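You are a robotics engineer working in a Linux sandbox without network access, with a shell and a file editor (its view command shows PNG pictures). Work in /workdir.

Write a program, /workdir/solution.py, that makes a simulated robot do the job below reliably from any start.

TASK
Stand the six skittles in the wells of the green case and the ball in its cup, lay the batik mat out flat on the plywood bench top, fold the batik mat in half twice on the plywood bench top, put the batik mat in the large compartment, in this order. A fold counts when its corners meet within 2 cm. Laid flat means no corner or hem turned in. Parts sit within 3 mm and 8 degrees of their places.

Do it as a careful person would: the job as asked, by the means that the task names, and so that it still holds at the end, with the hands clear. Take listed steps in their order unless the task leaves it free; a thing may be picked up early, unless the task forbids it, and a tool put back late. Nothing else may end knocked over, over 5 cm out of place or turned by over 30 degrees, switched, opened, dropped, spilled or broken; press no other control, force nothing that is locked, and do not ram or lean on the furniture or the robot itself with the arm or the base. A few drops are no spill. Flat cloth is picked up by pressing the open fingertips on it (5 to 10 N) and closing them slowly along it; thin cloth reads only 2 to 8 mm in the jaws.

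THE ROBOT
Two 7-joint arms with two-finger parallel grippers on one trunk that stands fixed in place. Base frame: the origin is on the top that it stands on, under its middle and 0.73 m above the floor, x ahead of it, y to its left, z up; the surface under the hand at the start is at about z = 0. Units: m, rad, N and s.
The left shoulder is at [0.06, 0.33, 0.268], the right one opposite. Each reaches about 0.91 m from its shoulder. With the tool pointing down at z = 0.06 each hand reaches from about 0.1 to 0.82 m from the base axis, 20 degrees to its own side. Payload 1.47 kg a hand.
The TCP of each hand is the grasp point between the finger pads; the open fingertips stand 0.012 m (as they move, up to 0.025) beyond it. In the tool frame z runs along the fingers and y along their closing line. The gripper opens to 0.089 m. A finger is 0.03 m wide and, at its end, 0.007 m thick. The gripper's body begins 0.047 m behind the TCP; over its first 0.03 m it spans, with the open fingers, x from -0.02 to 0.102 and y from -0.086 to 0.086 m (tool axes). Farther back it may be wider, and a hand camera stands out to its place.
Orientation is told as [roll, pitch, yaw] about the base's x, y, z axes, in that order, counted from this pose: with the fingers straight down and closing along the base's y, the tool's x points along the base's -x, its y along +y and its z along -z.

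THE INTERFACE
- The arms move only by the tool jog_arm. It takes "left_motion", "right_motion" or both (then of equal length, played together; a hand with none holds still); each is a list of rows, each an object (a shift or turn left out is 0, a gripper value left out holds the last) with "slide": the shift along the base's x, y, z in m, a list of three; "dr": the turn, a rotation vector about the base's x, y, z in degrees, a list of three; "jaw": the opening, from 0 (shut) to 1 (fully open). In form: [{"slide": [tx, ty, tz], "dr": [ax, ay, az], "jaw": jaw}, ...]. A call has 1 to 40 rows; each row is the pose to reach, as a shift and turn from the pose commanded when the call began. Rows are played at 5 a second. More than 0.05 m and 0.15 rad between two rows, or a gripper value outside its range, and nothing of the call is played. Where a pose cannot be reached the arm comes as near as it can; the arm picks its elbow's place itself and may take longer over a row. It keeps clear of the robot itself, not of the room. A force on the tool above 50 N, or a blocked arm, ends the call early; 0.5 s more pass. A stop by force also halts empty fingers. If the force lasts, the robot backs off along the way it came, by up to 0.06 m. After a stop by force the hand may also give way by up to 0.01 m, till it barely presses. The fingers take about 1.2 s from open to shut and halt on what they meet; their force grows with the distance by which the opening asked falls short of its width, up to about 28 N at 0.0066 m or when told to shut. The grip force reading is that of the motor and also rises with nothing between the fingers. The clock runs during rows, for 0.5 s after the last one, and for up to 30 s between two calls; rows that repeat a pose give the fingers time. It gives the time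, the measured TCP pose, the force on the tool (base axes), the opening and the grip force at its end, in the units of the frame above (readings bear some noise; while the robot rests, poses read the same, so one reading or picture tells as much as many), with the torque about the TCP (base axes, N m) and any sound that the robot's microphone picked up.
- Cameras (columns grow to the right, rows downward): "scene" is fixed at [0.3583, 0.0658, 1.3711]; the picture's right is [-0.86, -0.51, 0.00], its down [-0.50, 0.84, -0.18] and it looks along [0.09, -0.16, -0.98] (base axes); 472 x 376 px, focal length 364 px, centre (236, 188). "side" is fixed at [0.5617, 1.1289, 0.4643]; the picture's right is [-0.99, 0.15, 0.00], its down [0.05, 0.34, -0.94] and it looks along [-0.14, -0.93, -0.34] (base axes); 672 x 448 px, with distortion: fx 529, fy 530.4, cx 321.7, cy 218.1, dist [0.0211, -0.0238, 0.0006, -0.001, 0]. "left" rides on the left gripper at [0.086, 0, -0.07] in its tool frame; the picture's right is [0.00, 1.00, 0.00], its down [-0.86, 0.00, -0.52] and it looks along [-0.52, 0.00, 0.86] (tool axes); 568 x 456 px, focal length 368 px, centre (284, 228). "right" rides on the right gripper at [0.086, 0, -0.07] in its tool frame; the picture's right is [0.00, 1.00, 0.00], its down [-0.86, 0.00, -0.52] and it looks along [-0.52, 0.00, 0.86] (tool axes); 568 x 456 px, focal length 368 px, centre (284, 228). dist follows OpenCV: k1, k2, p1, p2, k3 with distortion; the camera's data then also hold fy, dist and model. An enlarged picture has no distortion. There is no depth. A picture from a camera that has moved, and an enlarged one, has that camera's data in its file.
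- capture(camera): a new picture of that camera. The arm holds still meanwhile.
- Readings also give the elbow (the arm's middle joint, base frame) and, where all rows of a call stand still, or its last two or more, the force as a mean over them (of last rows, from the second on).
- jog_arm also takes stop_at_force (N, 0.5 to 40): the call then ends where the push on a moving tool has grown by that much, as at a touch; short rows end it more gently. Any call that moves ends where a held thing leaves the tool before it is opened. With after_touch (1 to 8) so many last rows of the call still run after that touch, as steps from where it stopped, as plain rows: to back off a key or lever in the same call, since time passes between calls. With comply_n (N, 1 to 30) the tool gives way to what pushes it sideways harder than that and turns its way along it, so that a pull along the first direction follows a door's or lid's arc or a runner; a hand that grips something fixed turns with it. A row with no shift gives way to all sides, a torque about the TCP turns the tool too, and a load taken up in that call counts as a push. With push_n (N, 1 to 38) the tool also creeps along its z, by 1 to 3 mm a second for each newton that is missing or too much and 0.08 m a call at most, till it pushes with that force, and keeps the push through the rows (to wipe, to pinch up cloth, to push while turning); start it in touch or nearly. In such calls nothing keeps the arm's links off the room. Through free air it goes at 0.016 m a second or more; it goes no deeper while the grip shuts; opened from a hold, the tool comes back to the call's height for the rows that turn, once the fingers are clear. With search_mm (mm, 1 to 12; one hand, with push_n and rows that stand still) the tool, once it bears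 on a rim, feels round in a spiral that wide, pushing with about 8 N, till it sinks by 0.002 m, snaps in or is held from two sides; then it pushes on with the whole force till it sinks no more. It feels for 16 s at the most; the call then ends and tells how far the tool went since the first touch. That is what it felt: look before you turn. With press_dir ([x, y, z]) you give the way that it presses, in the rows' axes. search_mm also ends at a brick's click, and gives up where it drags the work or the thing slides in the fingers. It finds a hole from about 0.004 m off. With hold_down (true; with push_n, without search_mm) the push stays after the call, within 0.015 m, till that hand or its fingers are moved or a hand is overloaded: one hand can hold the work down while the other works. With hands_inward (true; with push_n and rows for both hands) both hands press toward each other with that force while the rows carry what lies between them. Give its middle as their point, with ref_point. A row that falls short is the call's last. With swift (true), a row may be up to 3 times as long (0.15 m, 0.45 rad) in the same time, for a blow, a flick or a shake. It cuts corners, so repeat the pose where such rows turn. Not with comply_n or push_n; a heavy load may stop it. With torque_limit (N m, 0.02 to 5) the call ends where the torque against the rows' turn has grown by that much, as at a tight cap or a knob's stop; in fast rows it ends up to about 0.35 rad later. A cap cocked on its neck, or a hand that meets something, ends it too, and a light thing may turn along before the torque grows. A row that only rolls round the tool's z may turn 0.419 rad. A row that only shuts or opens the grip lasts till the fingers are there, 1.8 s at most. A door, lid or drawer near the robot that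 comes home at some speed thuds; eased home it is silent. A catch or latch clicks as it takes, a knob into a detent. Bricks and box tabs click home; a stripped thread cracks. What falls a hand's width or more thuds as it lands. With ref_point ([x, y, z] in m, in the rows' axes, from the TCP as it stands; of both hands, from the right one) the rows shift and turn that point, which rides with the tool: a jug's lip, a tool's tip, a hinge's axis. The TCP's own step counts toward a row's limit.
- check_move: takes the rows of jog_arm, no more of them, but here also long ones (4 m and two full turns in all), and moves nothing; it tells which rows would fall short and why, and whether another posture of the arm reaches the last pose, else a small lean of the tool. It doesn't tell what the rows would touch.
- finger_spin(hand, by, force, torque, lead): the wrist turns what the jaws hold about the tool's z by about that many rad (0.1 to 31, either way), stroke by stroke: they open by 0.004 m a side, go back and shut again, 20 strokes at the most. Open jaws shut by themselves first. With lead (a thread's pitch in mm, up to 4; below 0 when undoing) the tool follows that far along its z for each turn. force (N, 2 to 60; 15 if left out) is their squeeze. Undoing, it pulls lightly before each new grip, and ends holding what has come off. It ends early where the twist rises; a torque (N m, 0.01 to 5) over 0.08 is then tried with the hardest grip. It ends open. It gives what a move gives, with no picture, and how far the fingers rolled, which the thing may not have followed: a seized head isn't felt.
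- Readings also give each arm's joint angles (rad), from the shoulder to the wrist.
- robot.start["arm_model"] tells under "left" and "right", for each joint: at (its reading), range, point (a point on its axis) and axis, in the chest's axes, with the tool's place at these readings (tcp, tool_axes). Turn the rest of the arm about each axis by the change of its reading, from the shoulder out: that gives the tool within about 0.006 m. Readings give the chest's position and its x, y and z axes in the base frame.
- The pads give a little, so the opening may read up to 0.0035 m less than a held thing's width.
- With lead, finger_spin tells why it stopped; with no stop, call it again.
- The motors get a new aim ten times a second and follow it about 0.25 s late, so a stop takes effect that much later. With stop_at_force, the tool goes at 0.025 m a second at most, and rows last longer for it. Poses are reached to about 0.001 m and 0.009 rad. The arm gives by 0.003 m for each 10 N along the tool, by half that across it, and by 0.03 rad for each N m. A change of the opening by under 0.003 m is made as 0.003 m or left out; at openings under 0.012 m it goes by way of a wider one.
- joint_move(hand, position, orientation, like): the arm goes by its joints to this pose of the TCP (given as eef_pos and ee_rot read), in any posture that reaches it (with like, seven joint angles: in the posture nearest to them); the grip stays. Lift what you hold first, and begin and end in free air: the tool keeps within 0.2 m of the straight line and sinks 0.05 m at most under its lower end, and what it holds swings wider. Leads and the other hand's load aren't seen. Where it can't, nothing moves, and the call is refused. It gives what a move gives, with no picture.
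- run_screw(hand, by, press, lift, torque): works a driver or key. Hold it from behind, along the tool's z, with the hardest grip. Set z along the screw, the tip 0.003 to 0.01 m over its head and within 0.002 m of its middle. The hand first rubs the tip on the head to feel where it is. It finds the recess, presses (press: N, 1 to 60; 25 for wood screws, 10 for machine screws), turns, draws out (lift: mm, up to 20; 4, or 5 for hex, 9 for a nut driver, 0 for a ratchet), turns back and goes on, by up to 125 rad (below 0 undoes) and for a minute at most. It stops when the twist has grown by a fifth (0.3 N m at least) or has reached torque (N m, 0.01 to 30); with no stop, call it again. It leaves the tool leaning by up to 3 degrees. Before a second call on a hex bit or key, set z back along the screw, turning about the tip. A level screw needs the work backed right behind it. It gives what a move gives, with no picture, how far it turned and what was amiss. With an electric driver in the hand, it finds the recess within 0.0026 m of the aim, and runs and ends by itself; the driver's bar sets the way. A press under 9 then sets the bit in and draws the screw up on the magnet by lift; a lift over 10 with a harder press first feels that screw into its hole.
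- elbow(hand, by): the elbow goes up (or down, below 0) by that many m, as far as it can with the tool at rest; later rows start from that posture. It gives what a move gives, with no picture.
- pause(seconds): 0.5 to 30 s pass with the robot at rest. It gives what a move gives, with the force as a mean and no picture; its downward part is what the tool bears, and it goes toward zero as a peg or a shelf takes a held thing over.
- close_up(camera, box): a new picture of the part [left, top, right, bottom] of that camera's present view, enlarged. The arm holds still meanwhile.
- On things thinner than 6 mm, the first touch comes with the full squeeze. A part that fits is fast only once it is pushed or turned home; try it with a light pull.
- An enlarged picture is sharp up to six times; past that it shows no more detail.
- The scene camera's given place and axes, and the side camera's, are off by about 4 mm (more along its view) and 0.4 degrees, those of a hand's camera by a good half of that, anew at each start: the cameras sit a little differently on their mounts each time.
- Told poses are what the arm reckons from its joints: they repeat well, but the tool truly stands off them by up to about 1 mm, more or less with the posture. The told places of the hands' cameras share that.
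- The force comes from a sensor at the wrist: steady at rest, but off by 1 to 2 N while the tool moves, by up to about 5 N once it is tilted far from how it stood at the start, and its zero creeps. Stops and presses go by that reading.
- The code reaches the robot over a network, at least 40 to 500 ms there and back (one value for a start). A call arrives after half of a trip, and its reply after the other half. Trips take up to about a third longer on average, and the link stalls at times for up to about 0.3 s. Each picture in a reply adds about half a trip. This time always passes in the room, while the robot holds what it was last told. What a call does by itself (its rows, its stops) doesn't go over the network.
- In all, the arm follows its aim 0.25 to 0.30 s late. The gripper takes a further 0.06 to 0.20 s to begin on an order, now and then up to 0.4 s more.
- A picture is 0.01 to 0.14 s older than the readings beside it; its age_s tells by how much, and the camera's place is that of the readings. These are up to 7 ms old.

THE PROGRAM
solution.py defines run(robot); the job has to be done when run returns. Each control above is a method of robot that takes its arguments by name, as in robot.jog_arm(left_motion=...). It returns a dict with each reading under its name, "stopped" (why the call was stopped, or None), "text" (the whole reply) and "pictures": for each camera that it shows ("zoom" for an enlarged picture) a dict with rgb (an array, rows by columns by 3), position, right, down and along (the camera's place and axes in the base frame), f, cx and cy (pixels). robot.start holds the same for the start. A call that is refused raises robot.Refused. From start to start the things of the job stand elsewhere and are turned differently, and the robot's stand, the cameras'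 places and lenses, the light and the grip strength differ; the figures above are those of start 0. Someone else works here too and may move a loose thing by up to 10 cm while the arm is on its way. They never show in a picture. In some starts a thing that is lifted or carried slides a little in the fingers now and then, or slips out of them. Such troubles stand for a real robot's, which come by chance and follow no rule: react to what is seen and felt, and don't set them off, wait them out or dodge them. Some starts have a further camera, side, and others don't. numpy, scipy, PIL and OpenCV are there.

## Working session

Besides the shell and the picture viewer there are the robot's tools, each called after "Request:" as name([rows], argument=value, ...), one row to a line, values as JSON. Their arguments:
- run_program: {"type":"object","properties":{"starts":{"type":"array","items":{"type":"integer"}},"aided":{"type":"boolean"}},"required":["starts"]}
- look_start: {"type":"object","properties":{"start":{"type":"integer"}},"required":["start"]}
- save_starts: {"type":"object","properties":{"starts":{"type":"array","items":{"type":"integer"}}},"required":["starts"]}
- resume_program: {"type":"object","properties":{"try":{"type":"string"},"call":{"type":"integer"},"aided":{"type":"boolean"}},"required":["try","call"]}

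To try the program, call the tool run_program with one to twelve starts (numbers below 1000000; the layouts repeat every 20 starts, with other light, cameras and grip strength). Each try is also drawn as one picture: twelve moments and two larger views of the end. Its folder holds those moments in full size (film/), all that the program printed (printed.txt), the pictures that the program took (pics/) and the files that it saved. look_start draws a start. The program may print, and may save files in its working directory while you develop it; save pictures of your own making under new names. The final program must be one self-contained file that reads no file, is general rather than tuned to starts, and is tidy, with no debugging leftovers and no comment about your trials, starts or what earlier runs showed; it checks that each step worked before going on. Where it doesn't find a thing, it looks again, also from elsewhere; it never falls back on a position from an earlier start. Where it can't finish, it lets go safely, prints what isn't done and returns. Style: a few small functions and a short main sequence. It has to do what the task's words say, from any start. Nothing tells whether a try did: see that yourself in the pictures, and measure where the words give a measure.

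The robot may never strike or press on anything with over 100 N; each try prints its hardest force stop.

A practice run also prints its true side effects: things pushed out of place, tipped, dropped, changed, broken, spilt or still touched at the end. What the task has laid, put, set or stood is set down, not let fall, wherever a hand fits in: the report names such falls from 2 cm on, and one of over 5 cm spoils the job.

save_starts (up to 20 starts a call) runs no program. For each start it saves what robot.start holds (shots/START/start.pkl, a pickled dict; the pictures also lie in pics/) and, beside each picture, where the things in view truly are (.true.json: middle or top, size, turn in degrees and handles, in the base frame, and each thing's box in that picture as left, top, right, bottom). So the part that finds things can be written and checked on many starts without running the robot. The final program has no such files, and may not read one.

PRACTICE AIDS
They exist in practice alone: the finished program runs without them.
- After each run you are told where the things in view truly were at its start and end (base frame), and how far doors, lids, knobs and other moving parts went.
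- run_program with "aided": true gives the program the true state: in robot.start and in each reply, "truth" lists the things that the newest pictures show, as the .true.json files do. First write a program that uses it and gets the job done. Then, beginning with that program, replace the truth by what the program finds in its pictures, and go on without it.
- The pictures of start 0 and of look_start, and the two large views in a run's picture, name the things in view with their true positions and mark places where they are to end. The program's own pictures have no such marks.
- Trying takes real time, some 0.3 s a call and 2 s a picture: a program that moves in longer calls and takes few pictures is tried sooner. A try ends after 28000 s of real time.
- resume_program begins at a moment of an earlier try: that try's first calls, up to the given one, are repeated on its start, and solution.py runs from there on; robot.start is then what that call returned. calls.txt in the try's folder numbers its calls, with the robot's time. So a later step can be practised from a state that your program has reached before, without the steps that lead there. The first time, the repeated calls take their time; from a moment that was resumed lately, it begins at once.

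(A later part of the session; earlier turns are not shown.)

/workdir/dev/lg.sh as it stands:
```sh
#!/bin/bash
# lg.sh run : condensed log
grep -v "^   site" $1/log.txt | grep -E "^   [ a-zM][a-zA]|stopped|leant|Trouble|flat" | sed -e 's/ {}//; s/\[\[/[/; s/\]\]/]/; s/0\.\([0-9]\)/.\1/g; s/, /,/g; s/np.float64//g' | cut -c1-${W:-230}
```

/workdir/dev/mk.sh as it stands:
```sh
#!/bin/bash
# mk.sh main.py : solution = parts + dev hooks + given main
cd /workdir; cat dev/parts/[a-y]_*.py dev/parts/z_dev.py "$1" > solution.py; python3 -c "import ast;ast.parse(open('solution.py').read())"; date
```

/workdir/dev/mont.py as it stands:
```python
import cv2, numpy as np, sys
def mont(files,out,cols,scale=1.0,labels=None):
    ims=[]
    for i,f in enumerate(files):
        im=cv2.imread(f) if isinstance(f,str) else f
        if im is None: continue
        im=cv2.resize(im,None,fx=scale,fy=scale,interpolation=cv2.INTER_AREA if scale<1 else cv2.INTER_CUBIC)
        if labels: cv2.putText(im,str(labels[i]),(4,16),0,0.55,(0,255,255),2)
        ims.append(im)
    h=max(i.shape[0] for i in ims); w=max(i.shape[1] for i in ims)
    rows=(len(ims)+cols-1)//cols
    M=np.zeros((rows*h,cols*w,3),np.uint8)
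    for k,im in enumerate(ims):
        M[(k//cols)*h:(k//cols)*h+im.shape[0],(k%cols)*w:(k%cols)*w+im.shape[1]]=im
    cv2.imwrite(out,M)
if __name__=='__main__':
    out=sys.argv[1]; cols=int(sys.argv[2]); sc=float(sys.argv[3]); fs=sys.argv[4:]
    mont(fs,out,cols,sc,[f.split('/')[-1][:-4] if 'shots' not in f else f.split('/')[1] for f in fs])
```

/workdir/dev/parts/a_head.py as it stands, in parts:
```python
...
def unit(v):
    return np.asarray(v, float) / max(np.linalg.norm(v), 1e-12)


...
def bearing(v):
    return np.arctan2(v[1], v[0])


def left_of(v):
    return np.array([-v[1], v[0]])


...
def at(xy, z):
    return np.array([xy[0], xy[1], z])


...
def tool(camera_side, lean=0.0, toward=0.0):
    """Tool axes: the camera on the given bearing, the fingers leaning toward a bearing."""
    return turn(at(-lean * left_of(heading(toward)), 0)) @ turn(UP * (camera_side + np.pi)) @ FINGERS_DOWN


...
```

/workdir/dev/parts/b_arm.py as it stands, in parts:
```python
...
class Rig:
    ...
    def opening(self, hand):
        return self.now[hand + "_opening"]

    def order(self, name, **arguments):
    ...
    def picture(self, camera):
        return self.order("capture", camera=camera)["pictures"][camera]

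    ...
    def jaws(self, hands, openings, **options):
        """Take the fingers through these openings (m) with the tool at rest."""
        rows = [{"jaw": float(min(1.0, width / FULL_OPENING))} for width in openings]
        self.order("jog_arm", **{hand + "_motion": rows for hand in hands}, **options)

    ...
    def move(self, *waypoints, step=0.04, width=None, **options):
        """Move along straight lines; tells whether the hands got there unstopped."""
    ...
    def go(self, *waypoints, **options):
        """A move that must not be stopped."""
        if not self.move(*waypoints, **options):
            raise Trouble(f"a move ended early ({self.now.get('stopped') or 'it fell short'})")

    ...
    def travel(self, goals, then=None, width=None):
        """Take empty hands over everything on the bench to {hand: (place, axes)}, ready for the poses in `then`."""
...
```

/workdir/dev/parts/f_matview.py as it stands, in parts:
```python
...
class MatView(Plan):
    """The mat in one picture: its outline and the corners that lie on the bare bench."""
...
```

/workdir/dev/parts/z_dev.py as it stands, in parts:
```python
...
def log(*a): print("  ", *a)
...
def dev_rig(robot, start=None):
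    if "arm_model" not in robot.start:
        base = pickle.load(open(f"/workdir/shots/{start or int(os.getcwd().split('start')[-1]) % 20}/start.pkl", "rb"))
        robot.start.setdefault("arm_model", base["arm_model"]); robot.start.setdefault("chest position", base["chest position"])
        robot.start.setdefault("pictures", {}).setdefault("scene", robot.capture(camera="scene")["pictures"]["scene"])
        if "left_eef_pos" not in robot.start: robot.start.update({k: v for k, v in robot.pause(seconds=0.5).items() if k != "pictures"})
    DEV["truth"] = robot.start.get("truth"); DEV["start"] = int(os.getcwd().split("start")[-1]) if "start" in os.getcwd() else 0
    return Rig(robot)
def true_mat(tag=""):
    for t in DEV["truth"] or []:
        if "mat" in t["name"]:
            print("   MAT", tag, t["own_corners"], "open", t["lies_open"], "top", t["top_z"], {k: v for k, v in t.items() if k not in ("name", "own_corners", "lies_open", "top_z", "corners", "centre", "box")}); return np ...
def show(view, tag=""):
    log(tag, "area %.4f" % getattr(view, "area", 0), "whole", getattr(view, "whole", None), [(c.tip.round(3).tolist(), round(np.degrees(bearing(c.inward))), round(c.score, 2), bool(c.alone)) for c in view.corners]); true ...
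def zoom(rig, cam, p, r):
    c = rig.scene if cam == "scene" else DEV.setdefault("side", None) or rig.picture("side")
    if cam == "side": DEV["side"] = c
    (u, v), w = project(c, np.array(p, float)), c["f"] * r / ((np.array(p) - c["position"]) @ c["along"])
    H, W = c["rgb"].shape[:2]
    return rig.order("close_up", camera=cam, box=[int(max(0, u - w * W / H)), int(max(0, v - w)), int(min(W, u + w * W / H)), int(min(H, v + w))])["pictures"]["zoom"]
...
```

View /workdir/dev/m1.png

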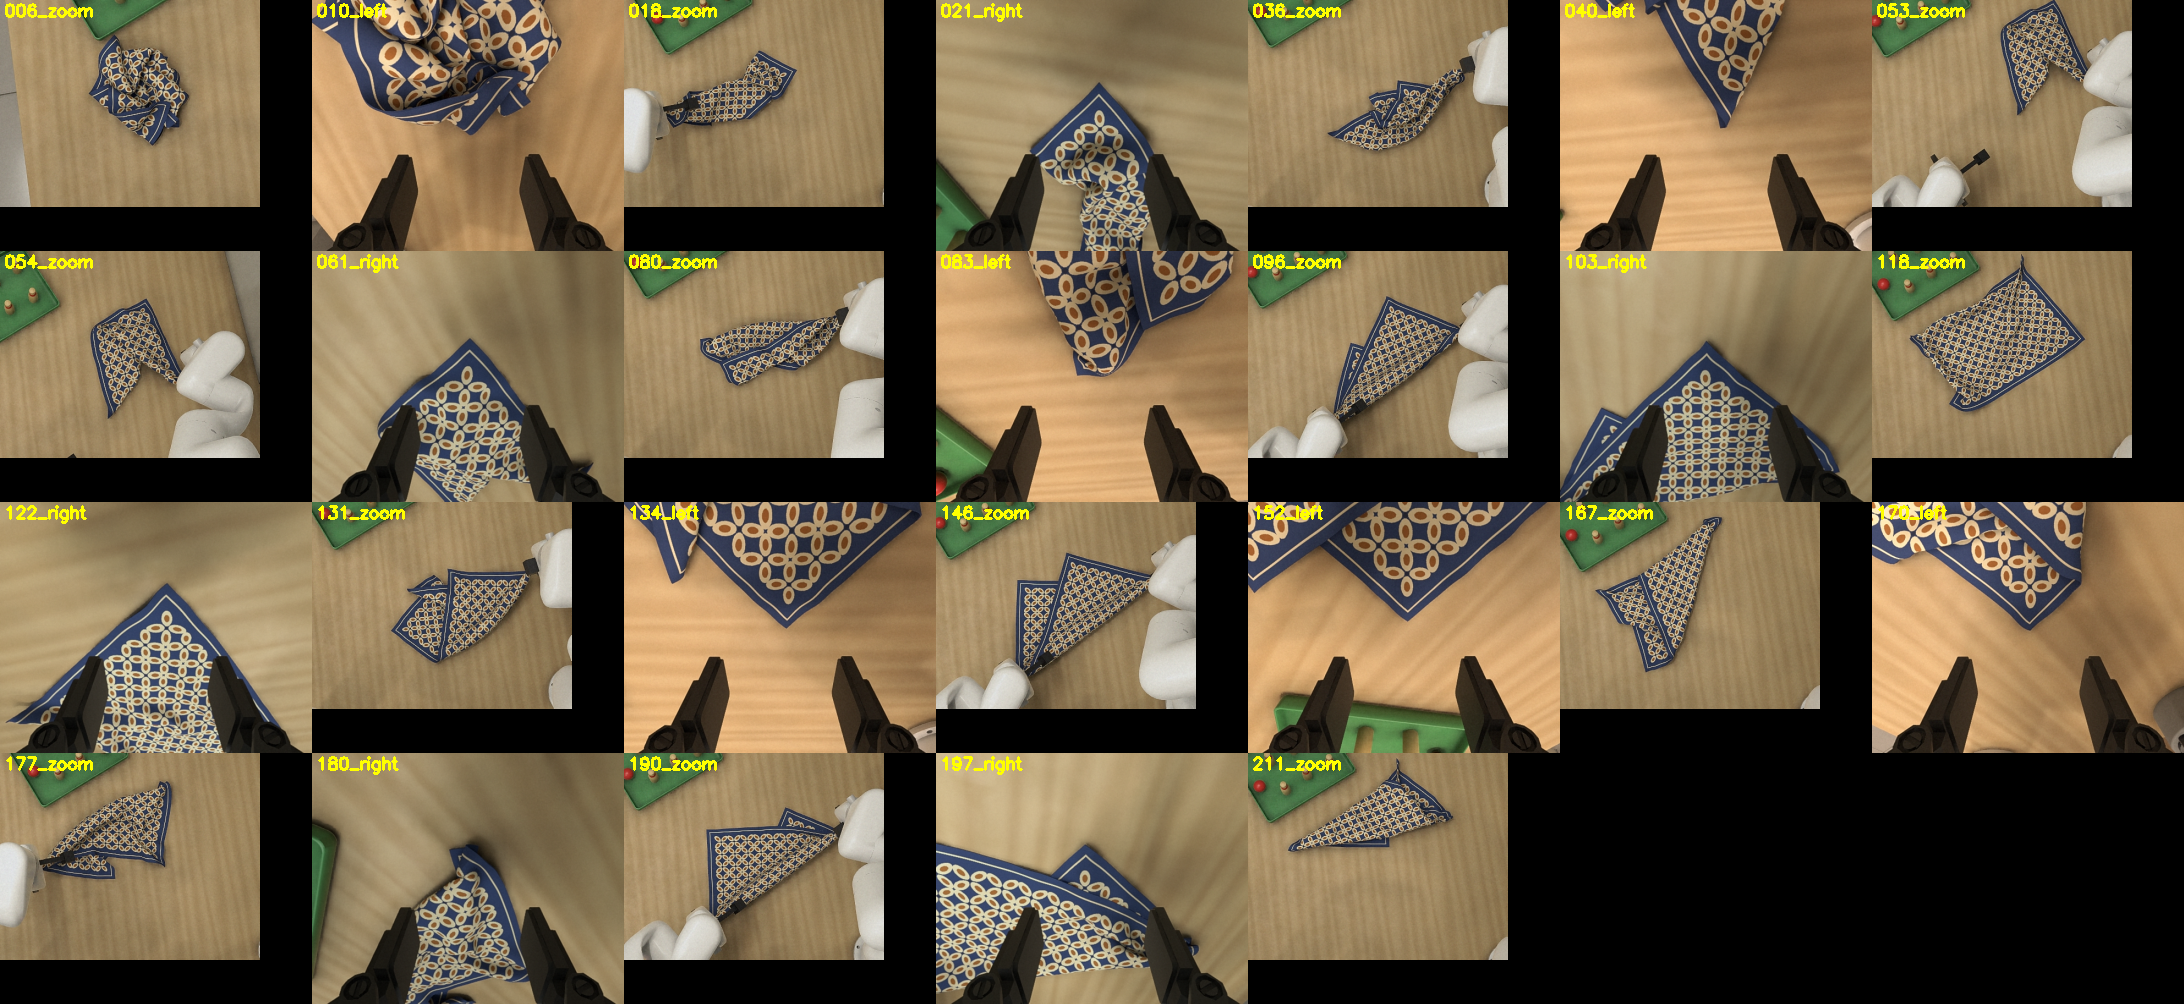

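```bash
cd /workdir; dev/lg.sh runs/009_start9 | grep -v "^    area" | tail -14;  python3 dev/mont.py dev/m1.png 2 2 runs/009_start11/pics/118_zoom.png $(ls runs/009_start9/pics/*zoom.png | tail -1) runs/009_start11/pics/167_zoom.png $(ls runs/009_start9/pics/*.png | tail -1)
```

```text
   MAT laid [.481,.181,.01],[.628,-.16,.022],[.367,-.142,.003],[.281,.068,.001] open .65 top .038
   MAT  [.478,.182,.002],[.63,-.159,.011],[.366,-.143,.002],[.281,.068,.001] open .69 top .039
   take right [ .621 -.164] -> [ .627 -.159] 166 .0 False
#68 t137.4 jog_a R [ .607 -.153  .024] r[  0   0 167] F[-.1,.0,.8] o38.8 c.21 stopped in row 3 (right hand): the held thing left the tool; the commanded pose is now the measured one
    try: note = work(robot)
    mat.spread(view)
    span,way = self.find_edge(view)
    tail,length = self.tail(self.trail(holder),holder)
    self.carry(pose((self.rig.place(hand)[:2] + lane.origin) / 2,.45,.4),pose(lane(0,-s * .2),.51,.8),
    self.rig.go(*waypoints,**options)
    if not self.move(*waypoints,**options):
    self.swing(hand,self.pose(hand),path)
    raise Trouble(f"the {hand} hand can't reach {np.round(pose[0],2)}")
<run_path>.Trouble: the right hand can't reach [ .61 -.15  .16]
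```

View /workdir/dev/m1.png

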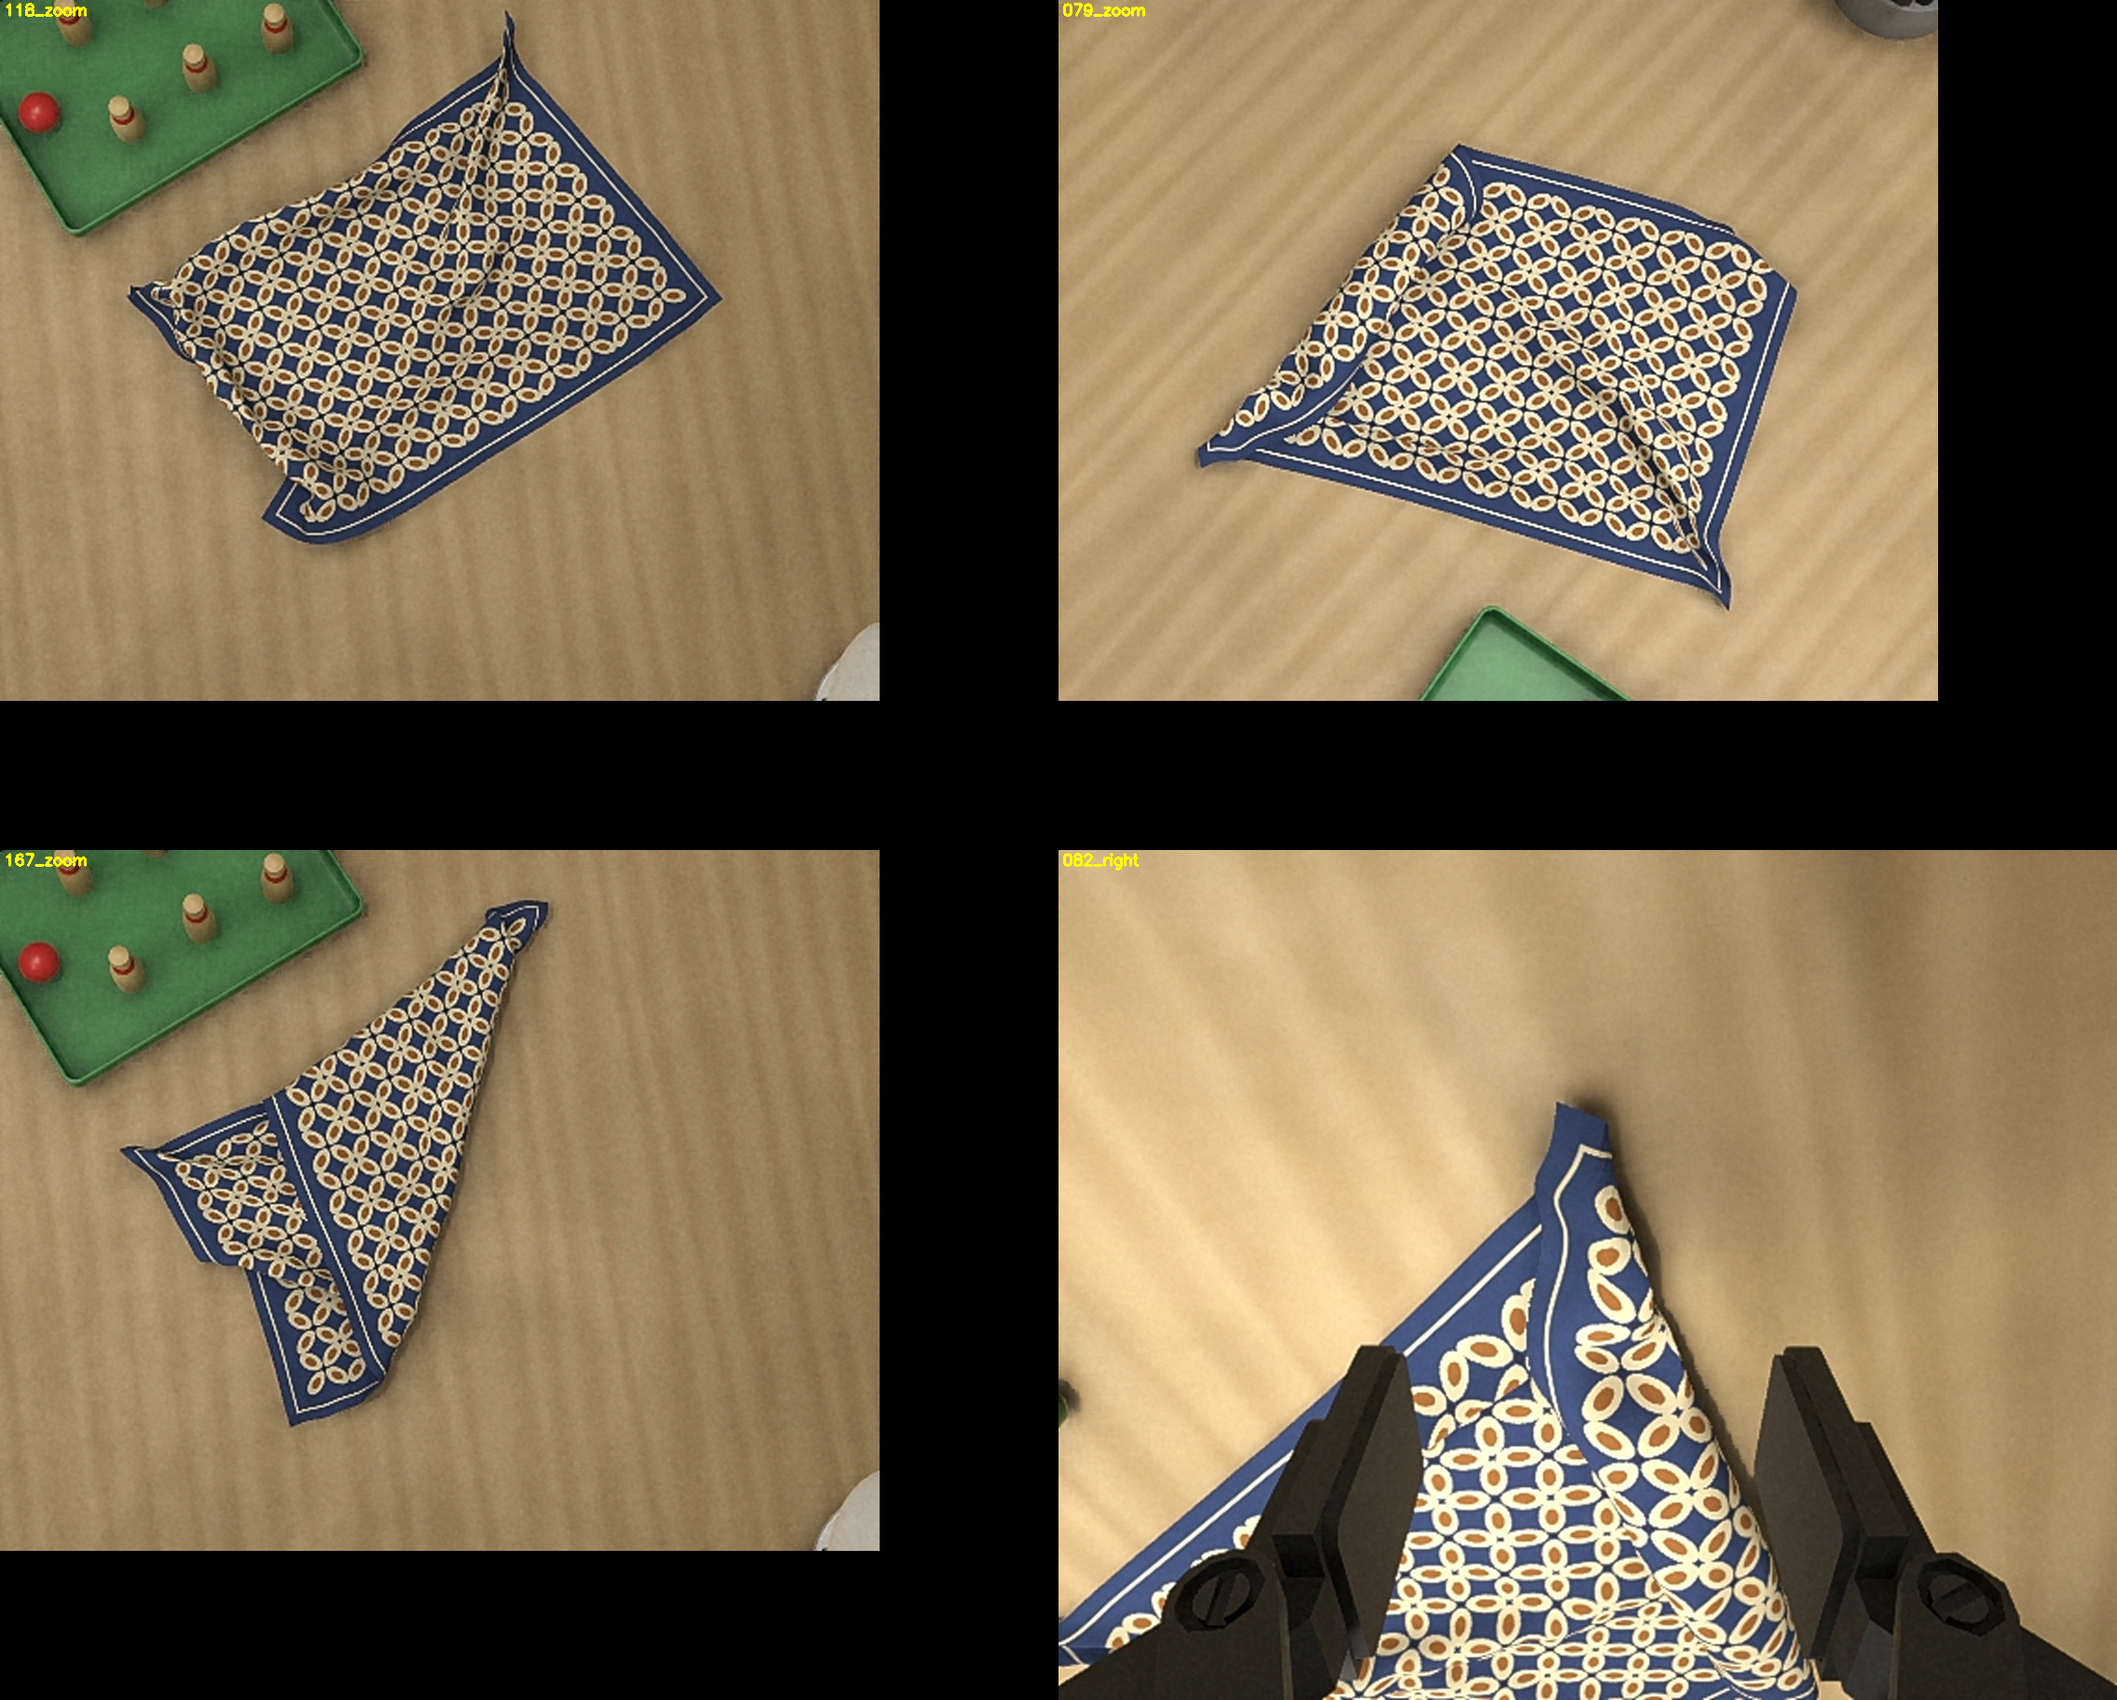

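```bash
cd /workdir; grep -n -A9 "MAT laid" runs/009_start11/log.txt | head -12 | cut -c1-200; sed -n 90,100p runs/009_start11/calls.txt; grep -B1 -A3 "take right \[ 0.402" runs/009_start11/log.txt | cut -c1-200; grep -A4 "take right \[ 0.402" runs/009_start11/log.txt | tail -1 | cut -c1-200
cat > dev/main_x1.py <<'E'
def hand_zoom(rig, h):
    return rig.order("close_up", camera=h, box=[134, 180, 434, 421])
def work(robot):
    rig = dev_rig(robot); h = "right"
    tip = np.array([0.394, -0.276]); along = unit(np.array([0.283, 0.06]) - tip)
    rig.travel({h: (at(tip + 0.12 * along, 0.2), tool(bearing(along) + np.pi))}, width=0.04)
    v = MatView(rig.picture(h), tip + 0.1 * along, 0.2); show(v)
    pts = v.outline[(abs((v.outline - tip) @ left_of(along)) < 0.015) & ((v.outline - tip) @ along > 0.02) & ((v.outline - tip) @ along < 0.18)]
    along = np.linalg.svd(pts - pts.mean(0))[2][0]; along *= np.sign(along[1]); inward = -left_of(along); tip = pts.mean(0) + along * ((tip - pts.mean(0)) @ along)
    log(tip, along)
    for s, d, w in ((0.015, 0.022, 0.03), (0.12, 0.016, 0.024), (0.22, 0.03, 0.038)):
        place = tip + s * along + (d - w / 2) * inward; axes = tool(bearing(along) + np.pi)
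        rig.go({h: (at(place, 0.06), axes)}, {h: (at(place, 0.026), axes)}, width=w, step=0.03)
        rig.jaws([h], [w] * 3, push_n=7)
        for k in range(4):
            rig.jaws([h], [*np.linspace(min(w, rig.opening(h)), 0, 6)[1:], 0, 0], push_n=7)
            if not rig.now["stopped"]: break
        hand_zoom(rig, h)
        rig.move({h: (at(place + 0.025 * inward, 0.075), axes)})
        hand_zoom(rig, h); zoom(rig, "side", at(place, 0.04), 0.07)
        rig.move({h: (at(place, 0.03), axes)}); rig.jaws([h], [w]); rig.move({h: (at(place, 0.09), axes)})
        rig.picture(h); true_mat()
E
dev/mk.sh dev/main_x1.py
```

```text
124:   MAT laid [[0.639, -0.162, 0.039], [0.477, 0.173, 0.008], [0.292, 0.101, 0.002], [0.394, -0.276, 0.002]] open 0.7 top 0.042 {}
125-#90 t196.5 jog_a L [0.47  0.156 0.035] r[ 0  0 70] F[-0.5, 0.1, 0.0] o50.5 c0.24 R [ 0.614 -0.153  0.035] r[  0   0 160] F[0.0, 0.3, 0.2] o49.7 c0.20
126-#91 t198.5 jog_a L [0.47  0.156 0.19 ] r[ 0  0 70] F[-0.7, -0.1, 0.0] o50.5 c0.23 R [ 0.613 -0.154  0.191] r[  0   0 160] F[0.5, 0.0, -0.2] o49.7 c0.19
127-#92 t201.0 joint L [0.38 0.48 0.48] r[   1   63 -180] F[-0.8, 0.1, 0.7] o50.5 c0.04
128-#93 t204.0 joint R [ 0.5  -0.35  0.64] r[   0   63 -180] F[-0.1, 1.9, -1.0] o49.7 c0.05
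129-#94 pic {'camera': 'scene', 'box': [169, 151, 331, 279]}
130-    area 0.0879 whole True [([0.402, -0.277], 74, 1.0, True), ([0.299, 0.098], -86, 1.0, True)]
131-   MAT  [[0.646, -0.154, 0.023], [0.486, 0.172, 0.001], [0.294, 0.102, 0.002], [0.394, -0.276, 0.002]] open 0.74 top 0.038 {}
132-#95 t208.1 joint R [ 0.408 -0.256  0.19 ] r[ 0  0 74] F[0.5, 0.2, 0.0] o49.7 c0.09
133-#96 t209.3 jog_a R [ 0.409 -0.256  0.12 ] r[ 0  0 75] F[0.0, 0.1, 0.2] o61.6 c0.12
--
181:   MAT laid [[0.433, 0.01, 0.001], [0.247, 0.088, 0.001], [0.474, 0.18, 0.023], [0.628, -0.165, 0.021]] open 0.42 top 0.03 {}
90 196.5 s jog_arm
91 198.5 s jog_arm
92 201.0 s joint_move
93 204.0 s joint_move
94 204.3 s close_up
95 208.1 s joint_move
96 209.3 s jog_arm
97 209.6 s capture
98 211.3 s jog_arm
99 212.8 s jog_arm
100 222.4 s jog_arm
#97 pic {'camera': 'right'}
   take right [ 0.402 -0.277] -> [ 0.395 -0.274] 77 1.0 True
#98 t211.3 jog_a R [ 0.4   -0.253  0.026] r[ 0  0 77] F[0.1, 0.3, 0.3] o61.6 c0.08
#99 t212.8 jog_a R [ 0.402 -0.252  0.022] r[ 0  0 77] F[-1.9, -0.6, 12.3] o63.2 c0.09
#100 t222.4 jog_a R [ 0.401 -0.252  0.026] r[-1  0 77] F[1.0, 0.8, 2.7] o3.2 c0.08
#101 t224.3 jog_a R [ 0.399 -0.252  0.159] r[ 0  0 77] F[-0.2, 0.5, -0.1] o2.7 c0.10
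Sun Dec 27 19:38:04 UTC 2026
```

Request:
resume_program(try="009_start11", call=93, aided=true)

```text
start 11: the program ran to its end; ended at 204 s after 0 calls; force stops 0; side effects: none; picture: runs/010_start11/film.png
truly, at the start (base frame, m): green game case middle [0.716, 0.14, 0.012], turned 112.0 degrees; red ball middle [0.631, 0.219, 0.02], turned 112.0 degrees; wooden skittle middle [0.745, 0.055, 0.041], turned 112.0 degrees; wooden skittle middle [0.715, 0.116, 0.041], turned 112.0 degrees; wooden skittle middle [0.694, 0.181, 0.041], turned 112.0 degrees; wooden skittle middle [0.659, 0.026, 0.041], turned 112.0 degrees; wooden skittle middle [0.639, 0.091, 0.041], turned 112.0 degrees; wooden skittle middle [0.609, 0.152, 0.041], turned 112.0 degrees; batik mat middle [0.422, 0.143, 0.022], its own corners [[0.476, 0.079, 0.001], [0.336, 0.08, 0.002], [0.38, 0.086, 0.047], [0.533, 0.174, 0.022]], 20% lying open; plywood bench top top [0.546, -0.058, 0.0], turned -180.0 degrees; large compartment top [0.671, 0.122, 0.004], turned 112.0 degrees
truly, at the end (base frame, m): green game case middle [0.716, 0.14, 0.012], turned 112.0 degrees; red ball middle [0.631, 0.219, 0.02], turned 112.0 degrees; wooden skittle middle [0.745, 0.055, 0.041], turned 112.0 degrees; wooden skittle middle [0.715, 0.116, 0.041], turned 112.0 degrees; wooden skittle middle [0.694, 0.181, 0.041], turned 112.0 degrees; wooden skittle middle [0.659, 0.026, 0.041], turned 112.0 degrees; wooden skittle middle [0.639, 0.091, 0.041], turned 112.0 degrees; wooden skittle middle [0.609, 0.152, 0.041], turned 112.0 degrees; batik mat middle [0.439, -0.037, 0.007], its own corners [[0.646, -0.154, 0.023], [0.486, 0.172, 0.001], [0.294, 0.102, 0.002], [0.394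, -0.276, 0.002]], 74% lying open; plywood bench top top [0.546, -0.058, 0.0], turned -180.0 degrees; large compartment top [0.671, 0.122, 0.004], turned 112.0 degrees
KeyError('scene')
```

```bash
cd /workdir; cat > dev/last.sh <<'E'
#!/bin/bash
# last.sh [cols] [scale] : print the newest run and tile its pictures
cd /workdir; R=$(ls -d runs/* | tail -1); echo $R; sed -e 's/ {}//; s/0\.\([0-9]\)/.\1/g; s/, /,/g; s/; the commanded.*//' $R/log.txt | cut -c1-${W:-220}
python3 dev/mont.py dev/m1.png ${1:-3} ${2:-1} $(ls $R/pics/*.png | grep -v /000_ | tail -${N:-12}); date
E
dev/last.sh 4 0.8
```

```text
runs/010_start11
Traceback (most recent call last):
  File "solution.py",line 761,in main
    try: note = work(robot)
                ~~~~^^^^^^^
  File "solution.py",line 769,in work
    rig = dev_rig(robot); h = "right"
  File "solution.py",line 744,in dev_rig
    return Rig(robot)
  File "solution.py",line 171,in __init__
    self.scene = robot.start["pictures"]["scene"]
                 ~~~~~~~~~~~~~~~~~~~~~~~^^^^^^^^^
KeyError: 'scene'
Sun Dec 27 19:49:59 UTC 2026ls: cannot access 'runs/010_start11/pics/*.png': No such file or directory
Traceback (most recent call last):
  File "/workdir/dev/mont.py", line 18, in <module>
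    mont(fs,out,cols,sc,[f.split('/')[-1][:-4] if 'shots' not in f else f.split('/')[1] for f in fs])
    ~~~~^^^^^^^^^^^^^^^^^^^^^^^^^^^^^^^^^^^^^^^^^^^^^^^^^^^^^^^^^^^^^^^^^^^^^^^^^^^^^^^^^^^^^^^^^^^^^
  File "/workdir/dev/mont.py", line 10, in mont
    h=max(i.shape[0] for i in ims); w=max(i.shape[1] for i in ims)
ValueError: max() iterable argument is empty
```

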